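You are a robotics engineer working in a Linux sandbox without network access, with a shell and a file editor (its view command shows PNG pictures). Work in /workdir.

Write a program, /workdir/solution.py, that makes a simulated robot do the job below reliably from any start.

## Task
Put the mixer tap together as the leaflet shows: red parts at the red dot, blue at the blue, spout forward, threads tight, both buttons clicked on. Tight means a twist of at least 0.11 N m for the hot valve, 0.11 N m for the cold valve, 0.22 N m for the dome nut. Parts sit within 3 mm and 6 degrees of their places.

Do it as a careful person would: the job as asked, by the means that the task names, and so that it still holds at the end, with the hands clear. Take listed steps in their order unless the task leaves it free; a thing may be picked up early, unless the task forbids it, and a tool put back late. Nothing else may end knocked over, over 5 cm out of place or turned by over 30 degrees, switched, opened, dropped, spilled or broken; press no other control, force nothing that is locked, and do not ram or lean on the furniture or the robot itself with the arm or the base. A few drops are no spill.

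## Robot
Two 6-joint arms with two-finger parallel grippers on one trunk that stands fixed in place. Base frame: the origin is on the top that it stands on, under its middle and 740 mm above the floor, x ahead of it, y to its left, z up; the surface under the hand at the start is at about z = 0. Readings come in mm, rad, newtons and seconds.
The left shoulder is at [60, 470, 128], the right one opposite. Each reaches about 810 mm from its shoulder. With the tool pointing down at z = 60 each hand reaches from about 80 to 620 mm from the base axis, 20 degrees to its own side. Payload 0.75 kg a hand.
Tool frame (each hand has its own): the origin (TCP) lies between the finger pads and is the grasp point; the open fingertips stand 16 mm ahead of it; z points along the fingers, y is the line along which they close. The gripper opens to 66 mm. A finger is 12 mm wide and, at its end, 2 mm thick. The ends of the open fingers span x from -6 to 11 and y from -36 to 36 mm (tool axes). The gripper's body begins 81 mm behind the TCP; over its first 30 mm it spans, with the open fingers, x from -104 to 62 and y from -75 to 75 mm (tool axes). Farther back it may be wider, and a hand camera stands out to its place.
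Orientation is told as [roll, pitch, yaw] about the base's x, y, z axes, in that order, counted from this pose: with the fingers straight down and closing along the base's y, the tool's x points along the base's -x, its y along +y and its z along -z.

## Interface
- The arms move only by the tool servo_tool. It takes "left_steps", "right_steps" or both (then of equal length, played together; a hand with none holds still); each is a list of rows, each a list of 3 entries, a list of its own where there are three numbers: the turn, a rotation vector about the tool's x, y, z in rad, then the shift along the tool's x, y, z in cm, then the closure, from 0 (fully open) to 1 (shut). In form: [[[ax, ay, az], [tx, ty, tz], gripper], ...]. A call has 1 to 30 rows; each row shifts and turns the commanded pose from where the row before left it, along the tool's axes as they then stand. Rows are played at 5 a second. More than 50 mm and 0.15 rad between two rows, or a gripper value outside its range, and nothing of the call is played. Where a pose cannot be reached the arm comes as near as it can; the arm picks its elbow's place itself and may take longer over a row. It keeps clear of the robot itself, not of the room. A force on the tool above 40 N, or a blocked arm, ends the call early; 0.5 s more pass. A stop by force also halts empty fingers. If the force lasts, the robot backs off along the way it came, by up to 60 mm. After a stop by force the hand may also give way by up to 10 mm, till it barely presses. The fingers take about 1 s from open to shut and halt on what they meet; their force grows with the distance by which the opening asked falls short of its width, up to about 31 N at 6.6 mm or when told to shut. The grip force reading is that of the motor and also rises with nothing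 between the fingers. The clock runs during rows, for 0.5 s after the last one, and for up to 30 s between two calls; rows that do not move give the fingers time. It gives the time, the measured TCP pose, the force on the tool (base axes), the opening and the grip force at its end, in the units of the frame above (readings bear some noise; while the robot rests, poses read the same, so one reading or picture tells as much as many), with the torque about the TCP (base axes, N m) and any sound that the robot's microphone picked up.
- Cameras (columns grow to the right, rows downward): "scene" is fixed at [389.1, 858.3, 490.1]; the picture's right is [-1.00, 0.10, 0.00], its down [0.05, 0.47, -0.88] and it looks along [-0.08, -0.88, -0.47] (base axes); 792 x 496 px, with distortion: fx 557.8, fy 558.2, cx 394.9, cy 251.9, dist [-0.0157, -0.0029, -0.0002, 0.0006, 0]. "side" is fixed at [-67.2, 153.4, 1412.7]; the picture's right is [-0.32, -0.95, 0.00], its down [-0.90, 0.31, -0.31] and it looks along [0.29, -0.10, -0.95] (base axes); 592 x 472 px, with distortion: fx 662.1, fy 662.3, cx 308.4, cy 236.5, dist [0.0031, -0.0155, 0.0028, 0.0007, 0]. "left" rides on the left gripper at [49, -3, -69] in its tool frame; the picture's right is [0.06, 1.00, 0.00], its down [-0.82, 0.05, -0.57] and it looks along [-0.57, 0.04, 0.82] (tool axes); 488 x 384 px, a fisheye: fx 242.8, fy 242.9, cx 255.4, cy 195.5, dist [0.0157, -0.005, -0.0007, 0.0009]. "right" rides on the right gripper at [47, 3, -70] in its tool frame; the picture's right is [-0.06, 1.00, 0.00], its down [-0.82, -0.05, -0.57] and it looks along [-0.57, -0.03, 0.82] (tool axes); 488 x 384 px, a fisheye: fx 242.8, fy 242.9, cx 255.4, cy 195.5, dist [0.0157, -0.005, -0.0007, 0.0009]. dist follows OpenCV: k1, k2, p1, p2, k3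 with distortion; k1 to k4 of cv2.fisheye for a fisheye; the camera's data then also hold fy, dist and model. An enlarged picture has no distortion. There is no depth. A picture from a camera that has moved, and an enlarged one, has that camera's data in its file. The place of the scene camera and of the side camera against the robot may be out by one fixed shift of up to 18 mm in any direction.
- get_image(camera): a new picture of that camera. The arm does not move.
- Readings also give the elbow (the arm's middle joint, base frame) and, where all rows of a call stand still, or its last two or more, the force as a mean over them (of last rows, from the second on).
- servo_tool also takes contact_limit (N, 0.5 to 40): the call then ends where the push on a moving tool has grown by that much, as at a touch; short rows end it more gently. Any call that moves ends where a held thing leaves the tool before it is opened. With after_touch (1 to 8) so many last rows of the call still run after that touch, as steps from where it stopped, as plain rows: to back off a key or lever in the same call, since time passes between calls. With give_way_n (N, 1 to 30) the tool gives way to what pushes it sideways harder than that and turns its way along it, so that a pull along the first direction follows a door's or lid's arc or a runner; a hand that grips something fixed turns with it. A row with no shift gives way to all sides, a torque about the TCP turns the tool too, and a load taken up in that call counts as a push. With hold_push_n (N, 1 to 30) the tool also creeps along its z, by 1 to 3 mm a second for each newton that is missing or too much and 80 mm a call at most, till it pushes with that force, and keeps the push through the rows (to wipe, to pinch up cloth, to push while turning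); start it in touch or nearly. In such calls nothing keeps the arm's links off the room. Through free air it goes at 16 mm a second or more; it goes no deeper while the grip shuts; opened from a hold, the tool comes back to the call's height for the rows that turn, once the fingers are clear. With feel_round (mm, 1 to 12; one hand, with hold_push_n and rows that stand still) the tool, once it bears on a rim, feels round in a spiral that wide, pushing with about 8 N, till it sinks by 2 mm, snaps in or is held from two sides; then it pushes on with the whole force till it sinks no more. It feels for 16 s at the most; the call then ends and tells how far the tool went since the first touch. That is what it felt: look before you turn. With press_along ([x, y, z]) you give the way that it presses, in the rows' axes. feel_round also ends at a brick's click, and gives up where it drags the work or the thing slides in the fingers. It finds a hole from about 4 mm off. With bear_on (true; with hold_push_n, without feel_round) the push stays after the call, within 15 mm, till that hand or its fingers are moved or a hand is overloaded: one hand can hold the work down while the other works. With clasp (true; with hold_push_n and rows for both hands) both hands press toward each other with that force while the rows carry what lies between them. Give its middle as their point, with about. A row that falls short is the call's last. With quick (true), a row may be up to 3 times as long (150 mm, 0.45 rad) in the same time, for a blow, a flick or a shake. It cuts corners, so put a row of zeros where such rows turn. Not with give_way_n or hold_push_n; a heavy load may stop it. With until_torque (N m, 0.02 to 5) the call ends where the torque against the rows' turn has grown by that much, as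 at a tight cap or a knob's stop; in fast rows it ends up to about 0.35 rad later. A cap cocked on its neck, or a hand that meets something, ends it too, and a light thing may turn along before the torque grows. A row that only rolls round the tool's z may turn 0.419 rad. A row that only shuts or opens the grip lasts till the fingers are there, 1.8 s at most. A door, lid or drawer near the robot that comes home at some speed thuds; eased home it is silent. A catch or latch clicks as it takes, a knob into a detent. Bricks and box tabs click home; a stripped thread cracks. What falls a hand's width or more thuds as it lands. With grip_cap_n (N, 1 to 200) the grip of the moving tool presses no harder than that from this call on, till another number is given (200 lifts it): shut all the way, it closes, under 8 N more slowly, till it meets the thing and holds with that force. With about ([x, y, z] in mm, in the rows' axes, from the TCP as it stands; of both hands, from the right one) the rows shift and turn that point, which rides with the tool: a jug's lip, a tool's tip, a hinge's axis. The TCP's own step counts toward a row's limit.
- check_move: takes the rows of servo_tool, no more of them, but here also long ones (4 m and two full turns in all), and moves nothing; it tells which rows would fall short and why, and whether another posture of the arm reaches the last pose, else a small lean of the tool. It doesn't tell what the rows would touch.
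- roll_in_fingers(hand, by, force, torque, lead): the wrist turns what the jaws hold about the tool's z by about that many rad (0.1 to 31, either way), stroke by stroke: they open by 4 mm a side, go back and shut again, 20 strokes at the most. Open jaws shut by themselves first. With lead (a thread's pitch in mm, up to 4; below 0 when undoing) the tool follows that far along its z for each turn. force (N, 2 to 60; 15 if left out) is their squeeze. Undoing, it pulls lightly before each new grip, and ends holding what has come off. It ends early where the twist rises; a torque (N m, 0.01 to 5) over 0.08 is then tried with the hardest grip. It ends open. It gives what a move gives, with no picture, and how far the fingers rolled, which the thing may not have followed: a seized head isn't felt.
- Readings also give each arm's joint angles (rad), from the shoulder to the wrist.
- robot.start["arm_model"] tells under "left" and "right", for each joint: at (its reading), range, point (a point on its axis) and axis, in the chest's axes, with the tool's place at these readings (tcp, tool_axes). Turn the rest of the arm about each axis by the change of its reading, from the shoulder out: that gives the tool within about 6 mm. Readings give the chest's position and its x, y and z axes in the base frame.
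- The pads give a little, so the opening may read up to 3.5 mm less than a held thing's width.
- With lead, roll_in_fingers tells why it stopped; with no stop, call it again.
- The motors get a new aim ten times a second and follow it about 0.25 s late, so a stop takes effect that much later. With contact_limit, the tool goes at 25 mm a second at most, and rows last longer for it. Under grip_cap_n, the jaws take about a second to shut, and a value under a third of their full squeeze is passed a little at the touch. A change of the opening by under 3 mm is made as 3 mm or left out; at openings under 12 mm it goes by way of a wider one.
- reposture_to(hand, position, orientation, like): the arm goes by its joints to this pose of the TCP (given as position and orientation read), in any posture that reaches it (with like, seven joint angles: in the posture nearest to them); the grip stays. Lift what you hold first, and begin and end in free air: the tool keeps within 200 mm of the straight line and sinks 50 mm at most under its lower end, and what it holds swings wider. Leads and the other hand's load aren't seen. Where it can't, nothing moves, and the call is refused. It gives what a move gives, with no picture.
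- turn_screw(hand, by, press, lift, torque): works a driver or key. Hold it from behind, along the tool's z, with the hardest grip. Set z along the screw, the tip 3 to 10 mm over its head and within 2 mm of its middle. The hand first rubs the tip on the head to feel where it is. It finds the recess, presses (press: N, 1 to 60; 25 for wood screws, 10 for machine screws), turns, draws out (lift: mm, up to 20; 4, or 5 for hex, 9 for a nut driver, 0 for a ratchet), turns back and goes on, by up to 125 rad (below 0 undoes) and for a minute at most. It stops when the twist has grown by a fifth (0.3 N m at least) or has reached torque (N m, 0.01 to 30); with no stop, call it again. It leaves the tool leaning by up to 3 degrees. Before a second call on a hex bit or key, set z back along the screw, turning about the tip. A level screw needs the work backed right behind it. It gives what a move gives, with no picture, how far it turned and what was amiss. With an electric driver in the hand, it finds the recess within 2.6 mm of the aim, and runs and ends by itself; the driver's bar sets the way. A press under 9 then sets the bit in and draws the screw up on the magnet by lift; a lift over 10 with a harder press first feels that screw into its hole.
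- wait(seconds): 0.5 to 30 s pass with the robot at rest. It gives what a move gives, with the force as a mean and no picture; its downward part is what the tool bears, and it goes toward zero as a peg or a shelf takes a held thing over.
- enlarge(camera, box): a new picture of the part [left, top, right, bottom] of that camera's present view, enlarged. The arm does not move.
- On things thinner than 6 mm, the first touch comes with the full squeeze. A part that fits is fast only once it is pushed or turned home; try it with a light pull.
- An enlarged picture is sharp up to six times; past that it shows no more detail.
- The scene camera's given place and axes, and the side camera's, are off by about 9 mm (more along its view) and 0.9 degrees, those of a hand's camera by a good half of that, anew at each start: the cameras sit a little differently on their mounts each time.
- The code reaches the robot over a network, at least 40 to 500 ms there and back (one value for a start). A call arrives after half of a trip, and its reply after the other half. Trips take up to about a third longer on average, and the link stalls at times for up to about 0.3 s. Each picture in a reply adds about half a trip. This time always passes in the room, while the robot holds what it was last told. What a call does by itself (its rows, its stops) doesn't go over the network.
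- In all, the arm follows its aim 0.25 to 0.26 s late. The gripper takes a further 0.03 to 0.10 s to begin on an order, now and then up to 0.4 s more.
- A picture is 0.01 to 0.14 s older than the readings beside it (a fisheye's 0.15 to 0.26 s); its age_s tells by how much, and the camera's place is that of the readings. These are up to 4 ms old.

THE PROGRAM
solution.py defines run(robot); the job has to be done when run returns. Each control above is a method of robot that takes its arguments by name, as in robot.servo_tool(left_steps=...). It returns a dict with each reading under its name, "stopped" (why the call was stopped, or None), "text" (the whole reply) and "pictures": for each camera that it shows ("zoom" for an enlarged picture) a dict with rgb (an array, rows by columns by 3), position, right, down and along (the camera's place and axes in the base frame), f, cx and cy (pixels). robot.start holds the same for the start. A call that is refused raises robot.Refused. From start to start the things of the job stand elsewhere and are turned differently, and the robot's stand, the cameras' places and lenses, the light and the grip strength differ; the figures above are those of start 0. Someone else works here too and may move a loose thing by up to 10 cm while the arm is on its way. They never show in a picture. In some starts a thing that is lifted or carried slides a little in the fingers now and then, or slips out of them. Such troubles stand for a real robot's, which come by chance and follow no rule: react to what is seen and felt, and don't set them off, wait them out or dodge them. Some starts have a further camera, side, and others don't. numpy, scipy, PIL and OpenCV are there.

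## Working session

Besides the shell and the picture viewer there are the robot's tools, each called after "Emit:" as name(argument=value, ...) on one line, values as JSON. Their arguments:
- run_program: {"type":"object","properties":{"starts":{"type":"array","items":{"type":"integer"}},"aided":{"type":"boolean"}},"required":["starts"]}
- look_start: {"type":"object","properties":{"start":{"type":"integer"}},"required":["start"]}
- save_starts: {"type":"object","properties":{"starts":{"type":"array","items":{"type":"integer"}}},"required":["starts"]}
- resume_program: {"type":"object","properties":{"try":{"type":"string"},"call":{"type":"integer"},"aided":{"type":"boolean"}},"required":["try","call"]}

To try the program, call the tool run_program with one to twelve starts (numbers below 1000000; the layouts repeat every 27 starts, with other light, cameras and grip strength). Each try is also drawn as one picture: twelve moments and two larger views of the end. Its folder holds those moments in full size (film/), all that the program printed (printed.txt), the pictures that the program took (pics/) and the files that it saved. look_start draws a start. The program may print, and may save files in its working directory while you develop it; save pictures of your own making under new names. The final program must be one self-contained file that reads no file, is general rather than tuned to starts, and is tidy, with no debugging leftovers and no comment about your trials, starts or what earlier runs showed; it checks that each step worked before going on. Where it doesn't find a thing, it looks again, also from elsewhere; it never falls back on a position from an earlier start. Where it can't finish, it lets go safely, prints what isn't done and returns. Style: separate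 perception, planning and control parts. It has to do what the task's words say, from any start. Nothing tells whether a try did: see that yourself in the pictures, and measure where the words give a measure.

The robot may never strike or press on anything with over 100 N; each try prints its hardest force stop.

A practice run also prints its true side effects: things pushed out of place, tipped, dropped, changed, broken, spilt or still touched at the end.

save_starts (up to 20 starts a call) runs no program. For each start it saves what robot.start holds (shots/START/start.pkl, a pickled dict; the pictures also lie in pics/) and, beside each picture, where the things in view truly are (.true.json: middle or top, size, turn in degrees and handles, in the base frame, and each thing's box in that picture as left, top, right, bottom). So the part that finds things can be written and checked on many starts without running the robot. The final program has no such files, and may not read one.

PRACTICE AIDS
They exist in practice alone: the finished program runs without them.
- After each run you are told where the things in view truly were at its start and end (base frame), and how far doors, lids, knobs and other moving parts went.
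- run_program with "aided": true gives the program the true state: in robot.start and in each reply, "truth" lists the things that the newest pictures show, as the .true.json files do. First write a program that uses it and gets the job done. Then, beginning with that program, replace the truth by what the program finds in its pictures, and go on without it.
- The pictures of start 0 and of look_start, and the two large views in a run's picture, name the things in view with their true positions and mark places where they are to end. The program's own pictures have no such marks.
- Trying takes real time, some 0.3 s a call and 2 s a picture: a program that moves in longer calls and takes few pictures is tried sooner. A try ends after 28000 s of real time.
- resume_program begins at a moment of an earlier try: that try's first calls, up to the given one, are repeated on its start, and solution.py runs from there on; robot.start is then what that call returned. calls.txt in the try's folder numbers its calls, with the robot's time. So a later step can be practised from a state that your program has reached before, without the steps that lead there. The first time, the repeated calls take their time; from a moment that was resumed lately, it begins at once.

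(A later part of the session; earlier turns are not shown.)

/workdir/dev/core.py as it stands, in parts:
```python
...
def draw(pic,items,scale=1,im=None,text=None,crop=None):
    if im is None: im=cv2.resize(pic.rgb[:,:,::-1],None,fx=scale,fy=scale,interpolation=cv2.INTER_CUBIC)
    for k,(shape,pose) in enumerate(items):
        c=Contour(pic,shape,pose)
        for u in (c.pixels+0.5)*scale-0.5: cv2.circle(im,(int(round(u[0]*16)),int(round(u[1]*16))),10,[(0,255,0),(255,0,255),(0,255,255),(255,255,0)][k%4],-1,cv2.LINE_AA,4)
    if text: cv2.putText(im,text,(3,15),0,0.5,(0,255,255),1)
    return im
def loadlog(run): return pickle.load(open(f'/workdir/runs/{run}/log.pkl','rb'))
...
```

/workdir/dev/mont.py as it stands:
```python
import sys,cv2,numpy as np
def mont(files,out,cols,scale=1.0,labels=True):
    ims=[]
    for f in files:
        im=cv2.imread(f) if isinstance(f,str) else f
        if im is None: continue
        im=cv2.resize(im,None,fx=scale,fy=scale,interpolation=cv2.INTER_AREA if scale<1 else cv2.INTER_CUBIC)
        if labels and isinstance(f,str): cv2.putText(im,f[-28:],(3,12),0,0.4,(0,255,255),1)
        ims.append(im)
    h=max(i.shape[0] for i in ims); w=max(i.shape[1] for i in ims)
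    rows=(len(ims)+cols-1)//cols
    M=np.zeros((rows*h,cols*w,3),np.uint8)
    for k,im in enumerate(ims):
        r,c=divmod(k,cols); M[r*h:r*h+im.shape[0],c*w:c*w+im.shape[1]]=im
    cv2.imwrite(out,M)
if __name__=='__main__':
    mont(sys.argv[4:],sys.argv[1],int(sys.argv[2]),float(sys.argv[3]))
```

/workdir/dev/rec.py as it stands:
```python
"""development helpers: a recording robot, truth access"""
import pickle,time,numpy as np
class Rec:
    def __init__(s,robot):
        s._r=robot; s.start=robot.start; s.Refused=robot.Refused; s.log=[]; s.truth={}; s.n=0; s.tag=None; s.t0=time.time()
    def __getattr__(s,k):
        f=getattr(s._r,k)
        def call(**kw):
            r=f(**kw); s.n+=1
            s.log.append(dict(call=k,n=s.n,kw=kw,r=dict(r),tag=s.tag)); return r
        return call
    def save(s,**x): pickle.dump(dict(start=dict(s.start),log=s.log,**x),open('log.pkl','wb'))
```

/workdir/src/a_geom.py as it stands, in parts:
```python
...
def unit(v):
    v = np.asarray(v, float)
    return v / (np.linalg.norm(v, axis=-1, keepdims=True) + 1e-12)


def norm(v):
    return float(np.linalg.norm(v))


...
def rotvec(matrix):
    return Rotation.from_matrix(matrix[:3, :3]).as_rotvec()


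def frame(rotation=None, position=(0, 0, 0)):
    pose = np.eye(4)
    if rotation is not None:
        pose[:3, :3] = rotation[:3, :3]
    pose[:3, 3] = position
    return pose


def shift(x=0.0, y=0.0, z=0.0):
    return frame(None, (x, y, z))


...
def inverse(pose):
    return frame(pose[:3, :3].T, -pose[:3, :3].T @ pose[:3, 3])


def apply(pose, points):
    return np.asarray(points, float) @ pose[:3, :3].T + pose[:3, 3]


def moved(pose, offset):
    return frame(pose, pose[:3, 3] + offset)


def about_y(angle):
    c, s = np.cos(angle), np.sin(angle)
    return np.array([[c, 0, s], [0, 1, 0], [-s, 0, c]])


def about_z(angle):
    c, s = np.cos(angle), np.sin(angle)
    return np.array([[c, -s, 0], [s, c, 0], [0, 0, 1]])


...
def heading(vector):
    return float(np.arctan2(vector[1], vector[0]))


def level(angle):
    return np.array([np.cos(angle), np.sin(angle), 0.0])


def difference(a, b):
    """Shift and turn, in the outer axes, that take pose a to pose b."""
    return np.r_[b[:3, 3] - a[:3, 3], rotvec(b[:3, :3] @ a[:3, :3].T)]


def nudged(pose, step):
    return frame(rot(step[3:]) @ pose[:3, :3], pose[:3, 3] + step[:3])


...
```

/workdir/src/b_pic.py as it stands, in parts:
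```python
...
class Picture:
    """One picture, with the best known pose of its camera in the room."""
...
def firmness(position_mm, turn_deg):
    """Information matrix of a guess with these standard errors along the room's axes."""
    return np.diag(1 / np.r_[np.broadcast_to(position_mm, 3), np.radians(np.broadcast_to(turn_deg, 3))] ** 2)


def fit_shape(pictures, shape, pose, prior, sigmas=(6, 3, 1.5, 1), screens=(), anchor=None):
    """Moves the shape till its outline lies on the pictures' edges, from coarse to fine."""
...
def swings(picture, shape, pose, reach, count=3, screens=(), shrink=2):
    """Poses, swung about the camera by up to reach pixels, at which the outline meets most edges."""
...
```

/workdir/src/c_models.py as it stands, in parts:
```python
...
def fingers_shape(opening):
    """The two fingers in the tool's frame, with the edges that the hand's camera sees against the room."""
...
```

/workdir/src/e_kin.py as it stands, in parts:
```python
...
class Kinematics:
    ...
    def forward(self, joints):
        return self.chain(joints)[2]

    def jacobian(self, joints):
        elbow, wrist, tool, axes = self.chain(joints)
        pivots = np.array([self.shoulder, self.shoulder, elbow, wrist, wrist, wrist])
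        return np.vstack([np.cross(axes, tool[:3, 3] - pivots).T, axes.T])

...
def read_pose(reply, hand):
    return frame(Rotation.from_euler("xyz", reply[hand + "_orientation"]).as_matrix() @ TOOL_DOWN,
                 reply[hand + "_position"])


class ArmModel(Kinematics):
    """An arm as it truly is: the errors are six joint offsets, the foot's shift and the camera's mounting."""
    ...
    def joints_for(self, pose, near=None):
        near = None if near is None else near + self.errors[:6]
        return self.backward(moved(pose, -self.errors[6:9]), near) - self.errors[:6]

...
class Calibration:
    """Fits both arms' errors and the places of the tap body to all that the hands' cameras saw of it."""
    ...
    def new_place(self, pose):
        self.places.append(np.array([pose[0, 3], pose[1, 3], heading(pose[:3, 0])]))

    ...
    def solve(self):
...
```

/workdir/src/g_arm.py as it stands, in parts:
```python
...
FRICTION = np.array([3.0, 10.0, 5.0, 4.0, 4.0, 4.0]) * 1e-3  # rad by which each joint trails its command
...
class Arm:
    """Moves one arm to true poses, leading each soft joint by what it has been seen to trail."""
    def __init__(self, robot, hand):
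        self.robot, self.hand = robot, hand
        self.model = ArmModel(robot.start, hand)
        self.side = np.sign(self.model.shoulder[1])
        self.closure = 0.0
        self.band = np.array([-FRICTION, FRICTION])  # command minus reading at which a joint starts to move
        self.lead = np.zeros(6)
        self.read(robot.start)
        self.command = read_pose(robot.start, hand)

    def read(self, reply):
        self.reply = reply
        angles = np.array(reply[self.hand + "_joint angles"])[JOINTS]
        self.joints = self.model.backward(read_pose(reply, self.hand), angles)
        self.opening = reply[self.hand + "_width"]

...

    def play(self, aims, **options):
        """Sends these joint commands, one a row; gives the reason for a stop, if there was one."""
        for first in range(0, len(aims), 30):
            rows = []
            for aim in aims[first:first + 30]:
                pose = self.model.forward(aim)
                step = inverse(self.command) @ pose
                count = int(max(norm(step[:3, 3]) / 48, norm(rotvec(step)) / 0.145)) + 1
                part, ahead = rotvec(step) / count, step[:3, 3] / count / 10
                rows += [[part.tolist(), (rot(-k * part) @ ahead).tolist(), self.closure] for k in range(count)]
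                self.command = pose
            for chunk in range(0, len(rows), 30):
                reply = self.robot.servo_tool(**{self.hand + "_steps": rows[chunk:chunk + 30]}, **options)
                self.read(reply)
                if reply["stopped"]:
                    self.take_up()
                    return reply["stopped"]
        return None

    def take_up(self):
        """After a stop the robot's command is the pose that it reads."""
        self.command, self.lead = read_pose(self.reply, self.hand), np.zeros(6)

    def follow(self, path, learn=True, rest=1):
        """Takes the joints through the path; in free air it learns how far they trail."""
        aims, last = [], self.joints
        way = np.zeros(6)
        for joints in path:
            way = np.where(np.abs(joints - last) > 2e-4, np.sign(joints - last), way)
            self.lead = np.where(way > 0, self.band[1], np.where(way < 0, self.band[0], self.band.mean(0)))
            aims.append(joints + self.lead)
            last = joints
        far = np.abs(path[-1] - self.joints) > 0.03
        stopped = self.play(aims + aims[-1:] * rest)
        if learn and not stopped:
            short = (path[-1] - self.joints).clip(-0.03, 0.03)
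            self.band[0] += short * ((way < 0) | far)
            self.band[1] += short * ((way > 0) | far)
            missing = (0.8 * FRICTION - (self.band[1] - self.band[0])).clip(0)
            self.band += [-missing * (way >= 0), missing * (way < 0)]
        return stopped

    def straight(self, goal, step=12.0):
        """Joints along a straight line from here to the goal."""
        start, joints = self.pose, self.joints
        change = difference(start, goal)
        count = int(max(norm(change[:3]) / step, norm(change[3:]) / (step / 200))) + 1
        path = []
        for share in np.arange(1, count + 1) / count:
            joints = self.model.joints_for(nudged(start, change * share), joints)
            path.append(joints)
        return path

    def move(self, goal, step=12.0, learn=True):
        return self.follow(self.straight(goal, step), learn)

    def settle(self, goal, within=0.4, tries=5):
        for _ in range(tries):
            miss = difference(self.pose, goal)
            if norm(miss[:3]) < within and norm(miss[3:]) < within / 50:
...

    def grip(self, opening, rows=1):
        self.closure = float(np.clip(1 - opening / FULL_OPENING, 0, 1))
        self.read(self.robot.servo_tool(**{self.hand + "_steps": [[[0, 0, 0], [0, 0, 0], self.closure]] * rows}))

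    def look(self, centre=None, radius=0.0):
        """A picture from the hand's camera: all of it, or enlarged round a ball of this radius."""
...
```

```bash
cd /workdir; head -21 runs/013_start20/printed.txt
```

```text
zero
   [0. 0. 0. 0. 0. 0.] [ 0.6 -0.   0.4 -0.7 -7.3  0.6] [ 1.4 -0.1 -0.1]
   [0. 0. 0. 0. 0. 0.] [ 0.2 -0.2  1.   0.  -0.8  0.2] [-0.  -0.1 -0.2]
   [0. 0. 0. 0. 0. 0.] [-0.9 -0.2  0.6  2.  -0.6 -0.8] [-0.  -0.  -0.1]
   [0. 0. 0. 0. 0. 0.] [ 0.  -0.   0.4  0.  -0.3  0. ] [-0.   0.  -0.1]
shoulder
   [ 0. 10.  0.  0.  0.  0.] [ 0.  13.1 -1.9 -0.5  4.8 -5. ] [ 0.3  0.1 -5.5]
   [ 0. 10.  0.  0.  0.  0.] [ 0.3  9.8 -3.  -1.2  2.4 -0.7] [ 0.7  0.1 -3.6]
   [ 0. 10.  0.  0.  0.  0.] [-0.9  8.3  1.8  1.8 -2.3  2.2] [ 0.6  0.  -4.4]
   [ 0. 10.  0.  0.  0.  0.] [ 1.   9.8 -1.5 -1.1  0.9  0.9] [ 0.7 -0.2 -4.1]
   [ 0. 10.  0.  0.  0.  0.] [ 0.   8.4 -0.7  0.7 -0.7  0. ] [ 0.7 -0.1 -3.7]
shoulder slow
   [ 0. 10.  0.  0.  0.  0.] [ 1.3  9.6  1.5 -1.2 -2.9  0.2] [ 0.7 -0.4 -4.9]
   [ 0. 10.  0.  0.  0.  0.] [-0.7 10.8  0.6  1.  -0.4 -0.7] [ 0.4  0.1 -5.2]
   [ 0. 10.  0.  0.  0.  0.] [ 0.2 12.9 -1.6 -0.6  2.8  1.1] [ 0.2 -0.  -5.5]
wrist
   [ 0.  0.  0.  0. 10.  0.] [-0.3  0.2  0.3  0.4  3.5 -0.3] [-0.8  0.1 -0.1]
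   [0. 0. 0. 0. 5. 0.] [ 0.   0.  -0.2  0.2  3.2 -1. ] [-0.6 -0.   0.1]
   [0. 0. 0. 0. 5. 0.] [-0.1  4.8 -3.2 -0.2 17.5 -0.3] [-2.6  0.1 -1. ]
   [0. 0. 0. 0. 3. 0.] [ 0.  -0.  -0.3 -0.   0.3 -0. ] [-0.   0.   0.1]
   [ -0.  -0.  -0.  -0. -10.  -0.] [-0.2 -1.1  1.8 -1.9 -9.6 -0.2] [ 1.5  0.5 -0.2]
```

```bash
cd /workdir; python - <<'E'
s=open('src/g_arm.py').read()
a=s.index("        self.band = np.array([-FRICTION"); b=s.index("    def read(self")
s=s[:a]+"""        self.slack = np.zeros(6)  # the middle of the span of commands that leave a joint where it is
        self.read(robot.start)
        self.take_up()

"""+s[b:]
a=s.index("    def play("); b=s.index("    def grip(")
s=s[:a]+'''    def take_up(self):
        """At the start and after a stop the robot's command is the pose that it reads."""
        self.command, self.aim, self.way = read_pose(self.reply, self.hand), self.joints, np.zeros(6)

    def play(self, aims, **options):
        """Sends these joint commands, one a row; gives the reason for a stop, if there was one."""
        rows = []
        for self.aim in aims:
            pose = self.model.forward(self.aim)
            step = inverse(self.command) @ pose
            count = int(max(norm(step[:3, 3]) / 48, norm(rotvec(step)) / 0.145)) + 1
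            part, ahead = rotvec(step) / count, step[:3, 3] / count / 10
            rows += [[part.tolist(), (rot(-k * part) @ ahead).tolist(), self.closure] for k in range(count)]
            self.command = pose
        for first in range(0, len(rows), 30):
            self.read(self.robot.servo_tool(**{self.hand + "_steps": rows[first:first + 30]}, **options))
            if self.reply["stopped"]:
                self.take_up()
                break
        return self.reply["stopped"]

    def follow(self, path, learn=True, rest=0):
        """Takes the joints through the path; in free air it learns how far they trail."""
        aims, last = [], self.joints
        for joints in path:
            moving = np.abs(joints - last) > 0.002
            self.way = np.where(moving, np.sign(joints - last), self.way)
            last = np.where(moving, joints, last)
            aims.append(joints + self.slack + self.way * FRICTION)
        stopped = self.play(aims + aims[-1:] * rest)
        if learn and not stopped:
            self.slack += 0.7 * (path[-1] - self.joints).clip(-0.03, 0.03)
        return stopped

    def straight(self, goal, step=12.0):
        """Joints along a straight line from here to the goal."""
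        start, joints = self.pose, self.joints
        change = difference(start, goal)
        count = int(max(norm(change[:3]) / step, norm(change[3:]) / (step / 200))) + 1
        path = []
        for share in np.arange(1, count + 1) / count:
            joints = self.model.joints_for(nudged(start, change * share), joints)
            path.append(joints)
        return path

    def move(self, goal, step=12.0, learn=True):
        return self.follow(self.straight(goal, step), learn)

    def trim(self, point, goal, within=0.6, tries=5):
        """Brings a point of the tool over the goal by the wrist alone, which sticks least."""
        for _ in range(tries):
            pose = self.pose
            miss = (goal - apply(pose, point))[:2]
            if norm(miss) < within:
                return
            rates = self.model.jacobian(self.joints)
            rates = (rates[:3] + np.cross(rates[3:].T, pose[:3, :3] @ point).T)[:2]
            ease = np.array([0.1, 0.0, 0.15, 1.0, 1.0, 0.0])
            step = ease * np.linalg.lstsq(rates * ease, miss, rcond=None)[0]
            way = np.where(np.abs(step) > 0.0015, np.sign(step), self.way)
            self.play([self.aim + 0.8 * step + 0.7 * (way - self.way) * FRICTION])
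            self.way = way

'''+s[b:]
open('src/g_arm.py','w').write(s)
E
cat > dev/exp.py <<'E'
"""development scaffolding on top of the sources"""
from core import *
from rec import Rec
def jmove(arm,goal,rest=1):
    q=arm.model.joints_for(goal)
    if arm.model.ease(q)<0: return False
    n=int(max((np.abs(q-arm.joints)/[.07,.07,.08,.12,.12,.14]).max(),2))+1
    s=arm.follow([arm.joints+(q-arm.joints)*(k/n) for k in range(1,n+1)],rest=rest)
    if s: print('STOP',s)
    return True
def view(X,dist,yaw,pitch=0,off=20,roll=0):
    R=about_z(yaw)@about_y(pitch)@rot([roll,0,0])@TOOL_DOWN; a=np.radians(off)
    d=np.array([49,0,-69.])+dist*np.array([-np.sin(a),0,np.cos(a)])
    return frame(R,np.array(X,float)-R@d)
def park(a): jmove(a,frame(TOOL_DOWN,[260,a.side*430,280]))
def truth(robot,name,side=0):
    return [t for t in robot.start['truth'] if t['name']==name and t['centre'][1]*side>=0][0]
def calib(robot,verbose=False):
    t=truth(robot,'tap body')
    B=frame(about_z(np.radians(t['yaw'])),[*t['centre'][:2],0])
    arms=[Arm(robot,h) for h in('left','right')]
    cal=Calibration([a.model for a in arms]); cal.new_place(B)
    for a in arms: park(a)
    for a in arms:
        az=heading(B[:3,3]-a.model.shoulder)
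        for k,(yaw,pitch,roll,dist,off,op) in enumerate([(0,-0.3,0,330,20,66),(1.2,0,0.3,270,30,40),(-1.2,0,-0.3,270,30,66),(0,0.1,0,260,40,20),(2.4,0.3,0,250,20,66),(-2.4,0.3,0,250,20,66)]):
            for back in (0,30,60,90,120):
                G=moved(view(B[:3,3]+[0,0,60],dist,az+yaw,pitch,off,roll),-back*level(az))
                a.closure=1-op/66
                if jmove(a,G): break
            else: print('unreachable',k); continue
            robot.tag=('cal',a.hand); p=a.look(); robot.tag=None
            fs=[fit_shape([p],BODY,P,firmness(30,10),(4,2,1)) for P in swings(p,BODY,cal.body,35)]
            f=max(fs,key=lambda f:f.score)
            if f.score>0.45: cal.add(a.model,p.pose,f,a.joints)
            p.screen=None
            g=fit_shape([p],fingers_shape(a.opening),a.pose,firmness(5,1),(10,6,3,1.5,1))
            if g.score>0.5: cal.add(a.model,p.pose,g)
            if verbose: print('  ',k,difference(a.pose,G)[:3],round(f.score,2),round(g.score,2),difference(cal.body,f.pose)*[1,1,1,57,57,57],(inverse(a.pose)@g.pose)[:3,3])
            res=cal.solve()
        print(a.hand,res,a.model.errors[:6]*1e3,a.model.errors[6:12],a.model.errors[12:]*57)
        a.closure=0
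        park(a)
    print(cal.places,t['centre'],np.radians(t['yaw']))
    return arms,cal
E
cat > solution.py <<'E'
import sys; sys.path.insert(0,'/workdir/dev')
from exp import *
def run(robot):
    robot=Rec(robot)
    arms,cal=calib(robot,True); shots=[]
    for a in arms:
        for t in robot.start['truth']:
            if t['name'] in('tap body','leaflet') or t['centre'][1]*a.side<0: continue
            X=np.array(t['centre']); az=heading(X-a.model.shoulder); r=max(t['size'])*0.6+8
            big=max(t['size'])>100
            for yaw,pitch,dist in ((0,-0.25,175),(1.6,-0.1,165),(-1.6,0.3,160)):
                if t['name']=='drying board': dist=330
                elif big: dist=230
                G=view(X,dist,az+yaw,pitch,25)
                if a.pose[2,3]<150 and norm(G[:2,3]-a.pose[:2,3])>100: a.move(moved(a.pose,[0,0,60]),30)
                if not jmove(a,G): continue
                p=a.look(X,r); p._tones={}; shots.append((t,a.hand,p))
                if t['name']=='swivel spout':
                    for d in(-55,55):
                        p=a.look(X+d*level(np.radians(t['yaw']+90)),55); shots.append((t,a.hand,p))
        a.move(moved(a.pose,[0,0,80]),30); park(a)
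    robot.save(shots=shots)
E
```

```text
(no output)
```

Emit:
run_program(starts=[20,6], aided=true)

```text
start 20: the program ran to its end; ended at 333 s after 147 calls; force stops 0; side effects: none; picture: runs/014_start20/film.png
truly, at the start (base frame, mm): tap body middle [311.0, 5.0, 68.0], turned 179.0 degrees; valve shroud middle [413.0, 309.0, 22.0], turned -149.0 degrees; cross handle middle [302.0, 307.0, 18.0], turned 167.0 degrees; glide ring middle [488.0, 353.0, 19.0], turned -93.0 degrees; valve shroud middle [542.0, -360.0, 19.0], turned 179.0 degrees; cross handle middle [136.0, -255.0, 10.0], turned 157.0 degrees; glide ring middle [493.0, -270.0, 19.0], turned -87.0 degrees; check valve middle [474.0, 407.0, 32.0], turned -16.0 degrees; swivel spout middle [355.0, -323.0, 51.0], turned -87.0 degrees; hot valve middle [302.0, 198.0, 11.0], turned -118.0 degrees; hot button middle [184.0, 332.0, 7.0], turned 137.0 degrees; cold valve middle [425.0, -201.0, 19.0], turned -146.0 degrees; cold button middle [257.0, -172.0, 15.0], turned 24.0 degrees; dome nut middle [374.0, 230.0, 25.0], turned -47.0 degrees; drying board middle [386.0, -241.0, 21.0], turned -87.0 degrees; drying board middle [382.0, 322.0, 10.0], turned -93.0 degrees
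truly, at the end (base frame, mm): tap body middle [311.0, 5.0, 68.0], turned 179.0 degrees; valve shroud middle [413.0, 309.0, 22.0], turned -149.0 degrees; cross handle middle [302.0, 307.0, 18.0], turned 167.0 degrees; glide ring middle [488.0, 353.0, 19.0], turned -93.0 degrees; valve shroud middle [542.0, -360.0, 19.0], turned 179.0 degrees; cross handle middle [136.0, -255.0, 10.0], turned 157.0 degrees; glide ring middle [493.0, -270.0, 19.0], turned -87.0 degrees; check valve middle [474.0, 407.0, 32.0], turned -16.0 degrees; swivel spout middle [355.0, -323.0, 51.0], turned -87.0 degrees; hot valve middle [302.0, 198.0, 11.0], turned -118.0 degrees; hot button middle [184.0, 332.0, 7.0], turned 137.0 degrees; cold valve middle [425.0, -201.0, 19.0], turned -146.0 degrees; cold button middle [257.0, -172.0, 15.0], turned 24.0 degrees; dome nut middle [374.0, 230.0, 25.0], turned -47.0 degrees; drying board middle [382.0, 322.0, 10.0], turned -93.0 degrees; drying board middle [386.0, -241.0, 21.0], turned -87.0 degrees
   0 [1.97 0.89 3.66] 0.71 0.91 [ 8.98  9.56 -6.64  2.43 -2.75 -3.04] [ 3.95 -0.11  0.8 ]
   1 [0.96 0.97 1.45] 0.79 0.96 [ 0.52  1.44 -6.13  0.8   1.21 -0.46] [-0.18 -0.07  1.  ]
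   2 [-1.49  1.04  1.76] 0.78 0.94 [-2.72  1.48  2.52 -0.24 -0.16 -0.18] [ 1.02 -1.75  0.43]
   3 [0.29 0.18 0.12] 0.73 0.97 [-2.14  0.36 -1.35 -0.03  0.32 -0.12] [ 0.62 -0.57  1.48]
   4 [-0.51 -0.37 -1.94] 0.69 0.96 [ 1.03  0.54  1.32 -0.35 -0.05  0.18] [-0.49 -0.97 -0.51]
   5 [0.67 1.04 2.3 ] 0.69 0.96 [-0.12  2.76 -0.17 -0.02 -0.24 -0.05] [ 0.15 -2.17  0.07]
left [0.5  0.29 1.35 0.27 0.44 0.3  0.54 0.55 0.45 0.24 0.54 0.34] [  0.    -1.36  -2.84  33.65 -13.12  51.14] [ 0.    0.    1.05 -3.12 -0.48 -1.11] [ 0.46  0.17 -0.36]
   0 [ 3.61 -1.64  2.76] 0.68 0.74 [-14.55   0.23  -9.71  -1.06   2.45   2.08] [ 2.68 -0.29 -5.72]
   1 [-1.37 -0.8   1.02] 0.63 0.89 [-10.7   -4.92   1.91   0.51   0.51   0.46] [-4.3   1.79 10.06]
   2 [ 1.23 -0.69  1.05] 0.67 0.74 [ 2.98 -6.39 -3.06  0.27  1.42 -0.35] [ 0.95 -0.65 -1.9 ]
   3 [-0.4  -0.78  1.25] 0.61 0.73 [ 0.06  1.2  -1.68 -0.3   0.51 -0.33] [ 2.27  1.07 -5.44]
   4 [ 0.07  0.   -0.71] 0.65 0.97 [ 3.37  2.69  1.97  1.72 -0.9   0.3 ] [-2.84  0.9   9.33]
   5 [0.58 0.21 2.02] 0.61 0.9 [-2.63  1.68  0.87  0.74  1.    0.02] [-2.29  1.53  9.01]
right [0.53 0.28 1.33 0.27 0.45 0.3  0.55 0.55 0.45 0.24 0.54 0.33 1.54 3.2  2.31 5.56 2.7  3.19 0.73 3.35 1.32 7.11 0.87 7.04] [ 13.08  -3.25   5.78 -44.89 -29.59  26.46] [-2.9  -0.61  6.08 -2.08 -0.71  2.81] [ 0.18 -0.03  1.38]
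[array([314.87,   0.96,   3.12])] [311.0, 5.0, 68.0] 3.12413936106985

start 6: the program ran to its end; ended at 317 s after 144 calls; force stops 0; side effects: none; picture: runs/014_start6/film.png
truly, at the start (base frame, mm): tap body middle [361.0, 76.0, 68.0], turned -88.0 degrees; valve shroud middle [447.0, 500.0, 22.0], turned -89.0 degrees; cross handle middle [270.0, 322.0, 18.0], turned -35.0 degrees; glide ring middle [488.0, 425.0, 19.0], turned -91.0 degrees; valve shroud middle [478.0, -267.0, 22.0], turned -165.0 degrees; cross handle middle [174.0, -172.0, 10.0], turned 161.0 degrees; glide ring middle [500.0, -326.0, 19.0], turned -91.0 degrees; check valve middle [378.0, 286.0, 32.0], turned -100.0 degrees; swivel spout middle [339.0, -387.0, 19.0], turned -74.0 degrees; hot valve middle [548.0, 387.0, 12.0], turned -38.0 degrees; hot button middle [203.0, 452.0, 7.0], turned -69.0 degrees; cold valve middle [387.0, -270.0, 19.0], turned -76.0 degrees; cold button middle [308.0, -289.0, 15.0], turned -39.0 degrees; dome nut middle [429.0, 278.0, 25.0], turned 172.0 degrees; drying board middle [395.0, -288.0, 21.0], turned -91.0 degrees; drying board middle [382.0, 390.0, 10.0], turned -91.0 degrees
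truly, at the end (base frame, mm): tap body middle [361.0, 76.0, 68.0], turned -88.0 degrees; valve shroud middle [447.0, 500.0, 22.0], turned -89.0 degrees; cross handle middle [270.0, 322.0, 18.0], turned -35.0 degrees; glide ring middle [488.0, 425.0, 19.0], turned -91.0 degrees; valve shroud middle [478.0, -267.0, 22.0], turned -165.0 degrees; cross handle middle [174.0, -172.0, 10.0], turned 161.0 degrees; glide ring middle [500.0, -326.0, 19.0], turned -91.0 degrees; check valve middle [378.0, 286.0, 32.0], turned -100.0 degrees; swivel spout middle [339.0, -387.0, 19.0], turned -74.0 degrees; hot valve middle [548.0, 387.0, 12.0], turned -38.0 degrees; hot button middle [203.0, 452.0, 7.0], turned -69.0 degrees; cold valve middle [387.0, -270.0, 19.0], turned -76.0 degrees; cold button middle [308.0, -289.0, 15.0], turned -39.0 degrees; dome nut middle [429.0, 278.0, 25.0], turned 172.0 degrees; drying board middle [382.0, 390.0, 10.0], turned -91.0 degrees; drying board middle [395.0, -288.0, 21.0], turned -91.0 degrees
   0 [0.51 2.   1.86] 0.71 0.95 [ 2.01 -2.91 14.28 -0.61 -2.29 -0.79] [  7.2    1.84 -11.6 ]
   1 [1.06 2.9  1.31] 0.74 0.94 [ 1.73 -0.3  -4.16 -0.38  0.7  -0.09] [-0.7   0.07  0.47]
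   2 [ 0.71 -0.95  0.55] 0.67 0.95 [-1.16 -2.81  1.86 -0.64 -0.26  0.1 ] [ 0.36 -2.07 -0.26]
   3 [-0.18  1.83  0.73] 0.71 0.92 [-0.34  1.45  0.67  0.32 -0.4  -0.18] [ 0.6  -0.66  0.42]
   4 [ 0.58 -1.3  -1.29] 0.72 0.96 [ 0.87  0.1   0.82 -0.48  0.3   0.48] [-0.76 -0.88 -1.09]
   5 [-0.07 -0.6   0.42] 0.7 0.94 [-1.74  1.67  0.47 -0.28 -0.32 -0.28] [-0.53 -1.87 -0.9 ]
left [0.51 0.29 0.65 0.29 0.77 0.35 0.57 0.46 0.8  0.39 0.72 0.43] [  0.     2.28 -10.73  13.08  44.29  28.53] [-0.    0.   -0.32 -6.57 -2.15 11.21] [-0.06 -0.06  0.16]
   0 [ 2.55 -3.63  5.36] 0.66 0.74 [ 2.75  1.24 -9.49 -0.27  1.01 -1.85] [ 4.55  2.67 -4.61]
unreachable 1
unreachable 2
   3 [ 1.64 -0.23 -2.51] 0.64 0.76 [-2.59 -3.19 -0.6  -0.32  0.47 -0.15] [ 0.97  1.72 -3.87]
   4 [ 0.09 -1.61  0.58] 0.7 0.97 [-2.11 -7.29  0.48  0.    0.23 -0.36] [-4.01  1.02  9.82]
   5 [-0.8  -1.01  4.98] 0.71 0.98 [-3.52  0.1   0.94  0.5   1.13  0.07] [-2.75  1.18  9.19]
right [0.53 0.28 0.64 0.28 0.8  0.34 0.56 0.45 0.8  0.39 0.71 0.43 1.74 3.22 0.62 3.1  1.31 6.87 0.85 6.84] [ 10.67 -18.05   8.46  -4.06  -2.31 -29.01] [-1.76 -0.86  1.1  -4.42 -3.82  1.62] [ 0.15 -0.05  0.44]
[array([355.58,  74.06,  -1.53])] [361.0, 76.0, 68.0] -1.53588974175501
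```

```bash
cd /workdir; cat > tmp/f.py <<'E'
import sys; sys.path.insert(0,'dev')
from core import *
ims=[]
for run in ('014_start20','014_start6'):
    d=loadlog(run); last=None
    for h in('left','right'):
        M=ArmModel(d['start'],h); k=0
        for e in d['log']:
            if e['call']=='servo_tool': last=e['r']
            if e['tag']==('cal',h):
                p=Picture(e['r']['pictures'][h]); p.pose=M.told_mount; op=last[h+'_width']; S=fingers_shape(op)
                res=[]
                for dz in(-8,0,8):
                    g=fit_shape([p],S,shift(*(dz*unit([-49,0,69]))),firmness(8,1),(10,6,3,1.5,1),anchor=np.eye(4)); res.append(g)
                print(run,h,op,[(round(g.score,2),g.pose[:3,3].round(1).tolist()) for g in res],rotvec(max(res,key=lambda g:g.score).pose)*57)
                if run=='014_start20' and h=='right' and k in(0,1,4): ims.append(draw(p,[(S,res[1].pose)]))
                k+=1
mont(ims,'tmp/a.png',3)
E
python tmp/f.py
```

```text
014_start20 left 66.0 [(np.float64(0.91), [3.1, 0.8, 0.8]), (np.float64(0.92), [3.1, 0.8, 0.8]), (np.float64(0.92), [3.1, 0.8, 0.8])] [-0.29 -0.01  0.43]
014_start20 left 40.0 [(np.float64(0.95), [3.0, 0.8, 1.1]), (np.float64(0.95), [3.0, 0.8, 1.1]), (np.float64(0.95), [3.0, 0.8, 1.1])] [-0.3   0.03  0.45]
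014_start20 left 66.0 [(np.float64(0.93), [3.0, 0.8, 0.9]), (np.float64(0.93), [3.0, 0.8, 0.9]), (np.float64(0.93), [3.0, 0.8, 0.9])] [-0.25  0.07  0.42]
014_start20 left 20.5 [(np.float64(0.97), [2.5, 0.8, 2.2]), (np.float64(0.97), [2.5, 0.8, 2.2]), (np.float64(0.97), [2.5, 0.8, 2.2])] [-0.33  0.03  0.46]
014_start20 left 65.6 [(np.float64(0.97), [3.0, 0.8, 0.8]), (np.float64(0.97), [3.0, 0.8, 0.8]), (np.float64(0.97), [3.0, 0.8, 0.8])] [-0.36  0.03  0.39]
014_start20 left 65.6 [(np.float64(0.96), [3.1, 0.8, 0.8]), (np.float64(0.96), [3.1, 0.8, 0.8]), (np.float64(0.96), [3.1, 0.8, 0.8])] [-0.29  0.09  0.44]
014_start20 right 66.0 [(np.float64(0.74), [3.3, 0.4, -5.9]), (np.float64(0.74), [3.3, 0.4, -5.9]), (np.float64(0.95), [-0.1, 3.9, 4.6])] [-0.1   0.43 -0.81]
014_start20 right 40.0 [(np.float64(0.9), [-0.2, 4.0, 4.8]), (np.float64(0.91), [-0.2, 4.0, 4.8]), (np.float64(0.91), [-0.2, 4.0, 4.8])] [-0.11  0.39 -0.81]
014_start20 right 66.0 [(np.float64(0.73), [3.3, 0.4, -5.8]), (np.float64(0.73), [3.3, 0.4, -5.7]), (np.float64(0.94), [-0.1, 4.0, 4.8])] [-0.03  0.37 -0.77]
014_start20 right 19.6 [(np.float64(0.96), [-0.5, 4.0, 5.8]), (np.float64(0.96), [-0.5, 4.0, 5.8]), (np.float64(0.96), [-0.5, 4.0, 5.8])] [-0.02  0.4  -0.63]
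014_start20 right 65.8 [(np.float64(0.97), [-0.1, 3.9, 4.7]), (np.float64(0.97), [-0.1, 3.9, 4.7]), (np.float64(0.97), [-0.1, 3.9, 4.7])] [-0.09  0.42 -0.84]
014_start20 right 65.8 [(np.float64(0.91), [-0.1, 3.9, 4.8]), (np.float64(0.91), [-0.1, 3.9, 4.8]), (np.float64(0.91), [-0.1, 3.9, 4.8])] [-0.01  0.38 -0.78]
014_start6 left 66.0 [(np.float64(0.96), [6.8, 2.3, -11.3]), (np.float64(0.96), [6.8, 2.3, -11.3]), (np.float64(0.96), [6.8, 2.3, -11.3])] [ 0.26  0.24 -0.08]
014_start6 left 40.0 [(np.float64(0.94), [6.7, 2.3, -11.0]), (np.float64(0.94), [6.7, 2.3, -11.0]), (np.float64(0.94), [6.7, 2.3, -11.0])] [ 0.24  0.23 -0.01]
014_start6 left 66.0 [(np.float64(0.95), [6.7, 2.2, -11.2]), (np.float64(0.95), [6.7, 2.2, -11.2]), (np.float64(0.6), [2.9, -1.7, 0.0])] [ 0.28  0.28 -0.12]
014_start6 left 20.2 [(np.float64(0.92), [6.4, 2.2, -10.3]), (np.float64(0.92), [6.4, 2.2, -10.3]), (np.float64(0.92), [6.4, 2.2, -10.3])] [ 0.29  0.21 -0.03]
014_start6 left 65.5 [(np.float64(0.96), [6.8, 2.2, -11.4]), (np.float64(0.96), [6.8, 2.2, -11.4]), (np.float64(0.5), [1.7, -1.7, 0.7])] [ 0.19  0.29 -0.13]
014_start6 left 65.5 [(np.float64(0.94), [6.9, 2.2, -11.4]), (np.float64(0.94), [6.9, 2.2, -11.4]), (np.float64(0.94), [6.8, 2.2, -11.4])] [ 0.22  0.36 -0.11]
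014_start6 right 66.0 [(np.float64(0.74), [5.5, 2.5, -4.5]), (np.float64(0.74), [5.5, 2.5, -4.5]), (np.float64(0.93), [2.4, 6.1, 5.5])] [-0.24  0.42  0.05]
014_start6 right 20.2 [(np.float64(0.95), [2.5, 6.1, 5.4]), (np.float64(0.95), [2.5, 6.1, 5.4]), (np.float64(0.95), [2.4, 6.1, 5.4])] [-0.28  0.41 -0.01]
014_start6 right 65.7 [(np.float64(0.97), [2.4, 6.1, 5.6]), (np.float64(0.97), [2.4, 6.1, 5.6]), (np.float64(0.97), [2.4, 6.1, 5.6])] [-0.23  0.45  0.04]
014_start6 right 65.7 [(np.float64(0.73), [5.5, 2.5, -4.4]), (np.float64(0.73), [5.5, 2.5, -4.4]), (np.float64(0.98), [2.4, 6.1, 5.5])] [-0.22  0.4   0.08]
```

View /workdir/tmp/a.png

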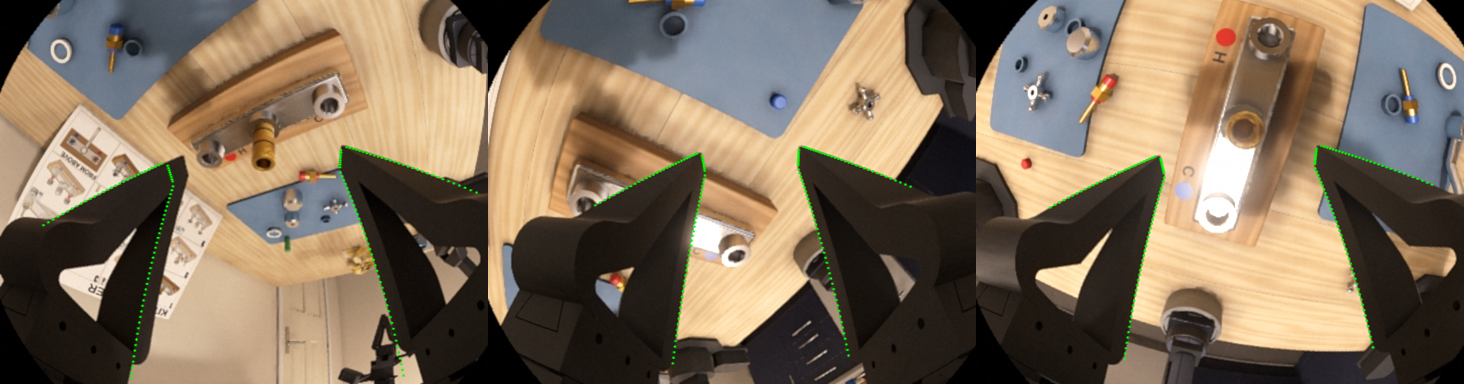

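```bash
cd /workdir; cat > tmp/f.py <<'E'
import sys; sys.path.insert(0,'dev')
from core import *
S=loadlog('014_start20')['shots']
print([(k,t['name'],h,p.rgb.shape[:2],int(p.focal[0])) for k,(t,h,p) in enumerate(S)])
def ims(n,h): return [p.rgb[:,:,::-1].copy() for t,hh,p in S if t['name']==n and hh==h][:3]
mont(ims('valve shroud','left')+ims('cross handle','left')+ims('dome nut','left'),'tmp/a.png',3)
mont(ims('hot valve','left')+ims('check valve','left')+ims('hot button','left'),'tmp/b.png',3)
E
python tmp/f.py | cut -c1-600
```

```text
[(0, 'valve shroud', 'left', (488, 488), 1304), (1, 'valve shroud', 'left', (488, 488), 1232), (2, 'valve shroud', 'left', (488, 488), 1175), (3, 'cross handle', 'left', (488, 488), 901), (4, 'cross handle', 'left', (488, 488), 829), (5, 'cross handle', 'left', (488, 488), 810), (6, 'glide ring', 'left', (488, 488), 1252), (7, 'glide ring', 'left', (488, 488), 1160), (8, 'glide ring', 'left', (488, 488), 1140), (9, 'check valve', 'left', (488, 488), 1098), (10, 'check valve', 'left', (488, 488), 1023), (11, 'check valve', 'left', (488, 488), 993), (12, 'hot valve', 'left', (488, 488), 720), (1
```

View /workdir/tmp/a.png

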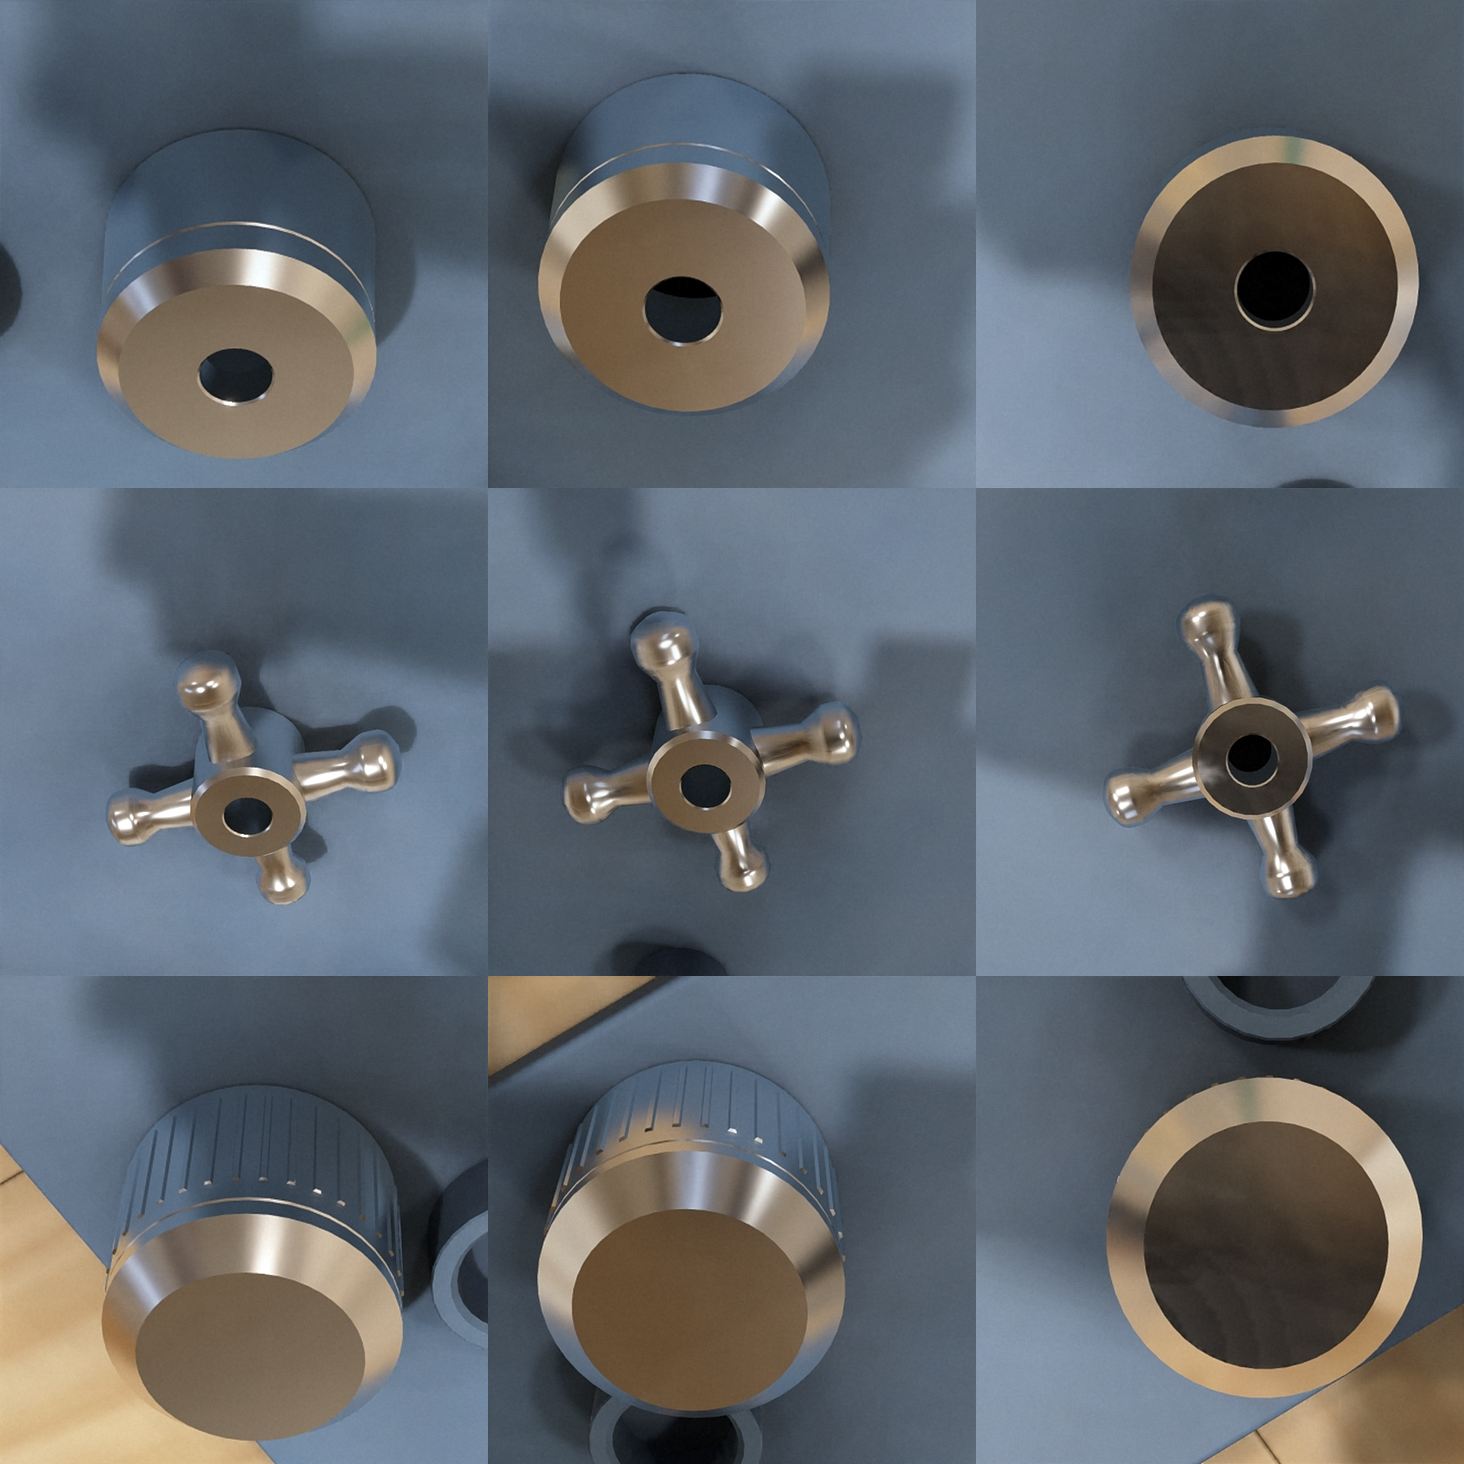

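View /workdir/tmp/b.png

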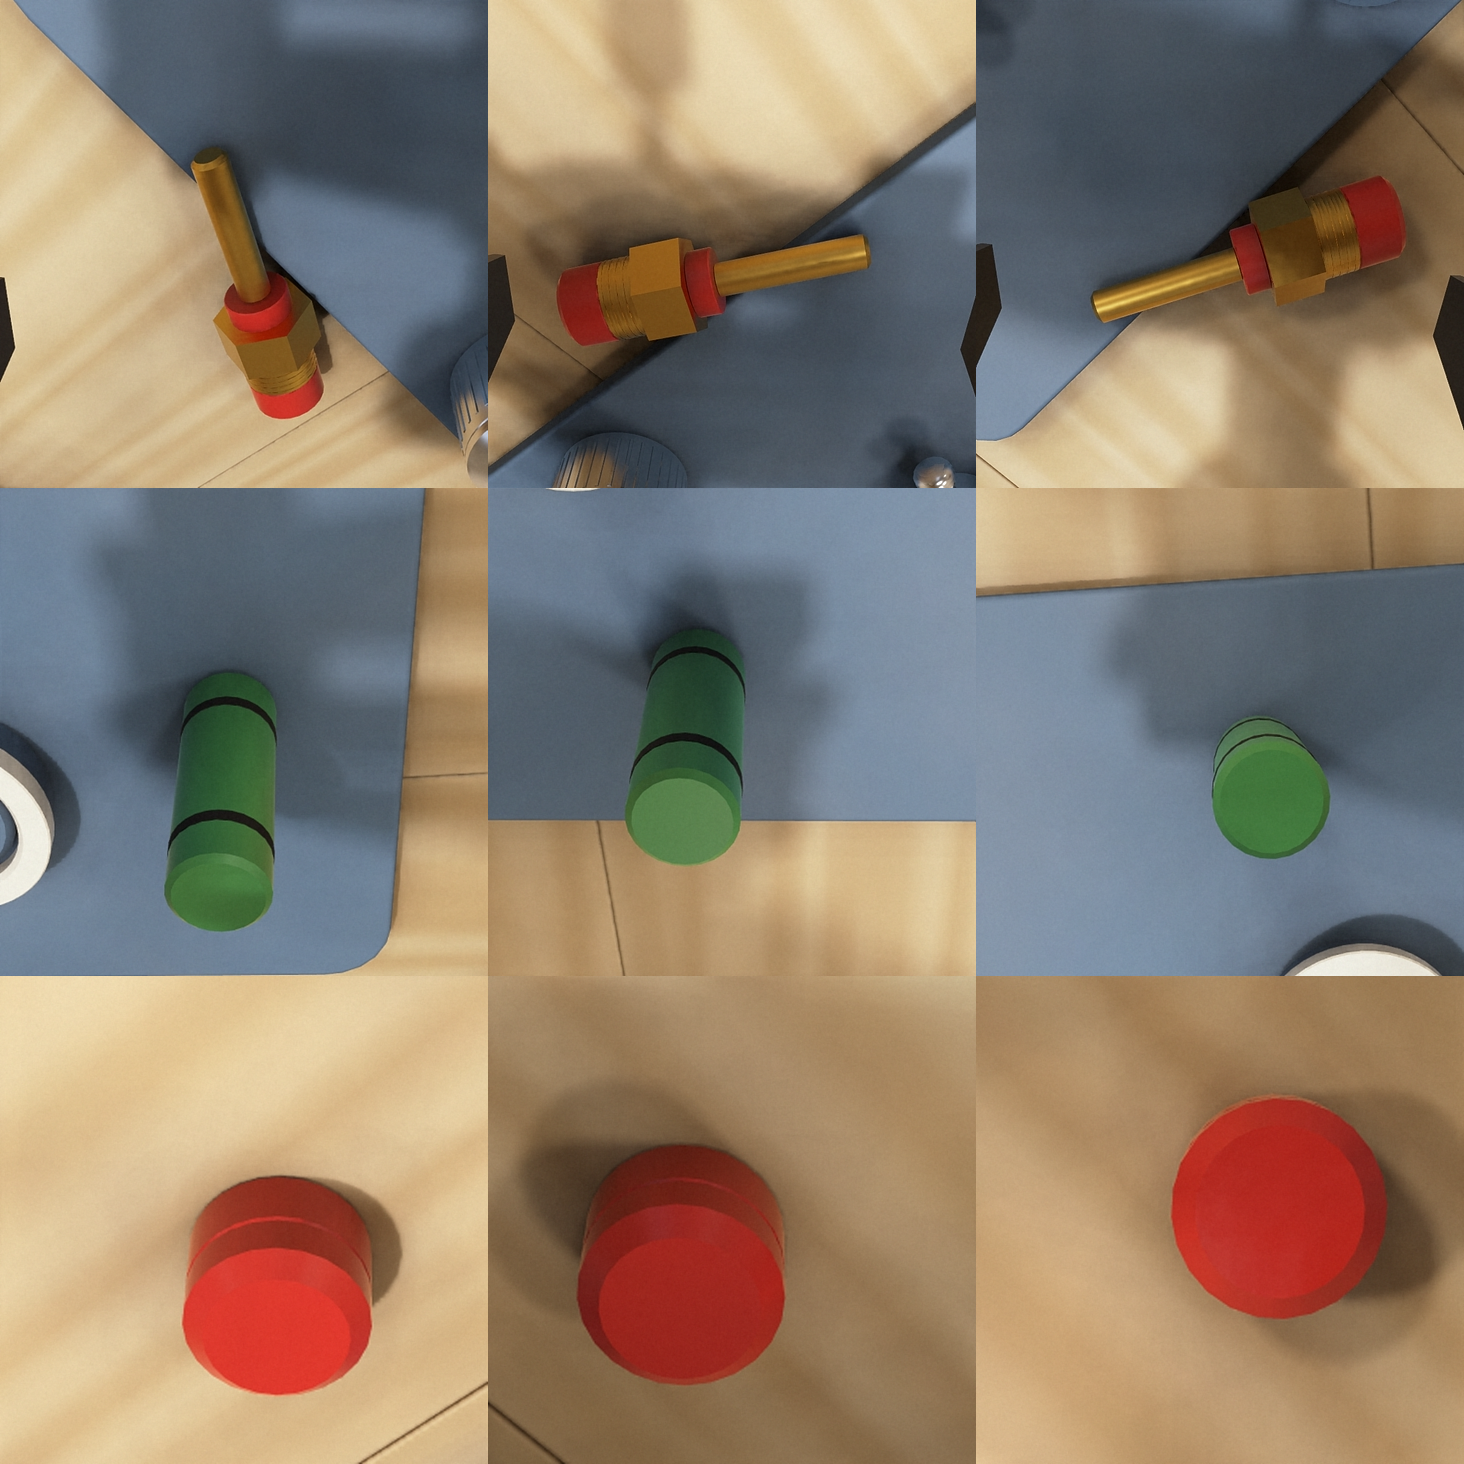

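```bash
cd /workdir; cat > tmp/f.py <<'E'
import sys; sys.path.insert(0,'dev')
from core import *
S=loadlog('014_start20')['shots']; S6=loadlog('014_start6')['shots']
def ims(S,n,h): return [p.rgb[:,:,::-1].copy() for t,hh,p in S if t['name']==n and hh==h]
a=ims(S,'swivel spout','right'); b=ims(S6,'swivel spout','right'); print(len(a),len(b))
mont([a[3],a[4],a[5],b[0],b[3],b[6],ims(S,'glide ring','left')[0],ims(S6,'drying board','right')[2],ims(S6,'drying board','left')[2]],'tmp/a.png',3)
E
python tmp/f.py | cut -c1-600
```

```text
9 9
```

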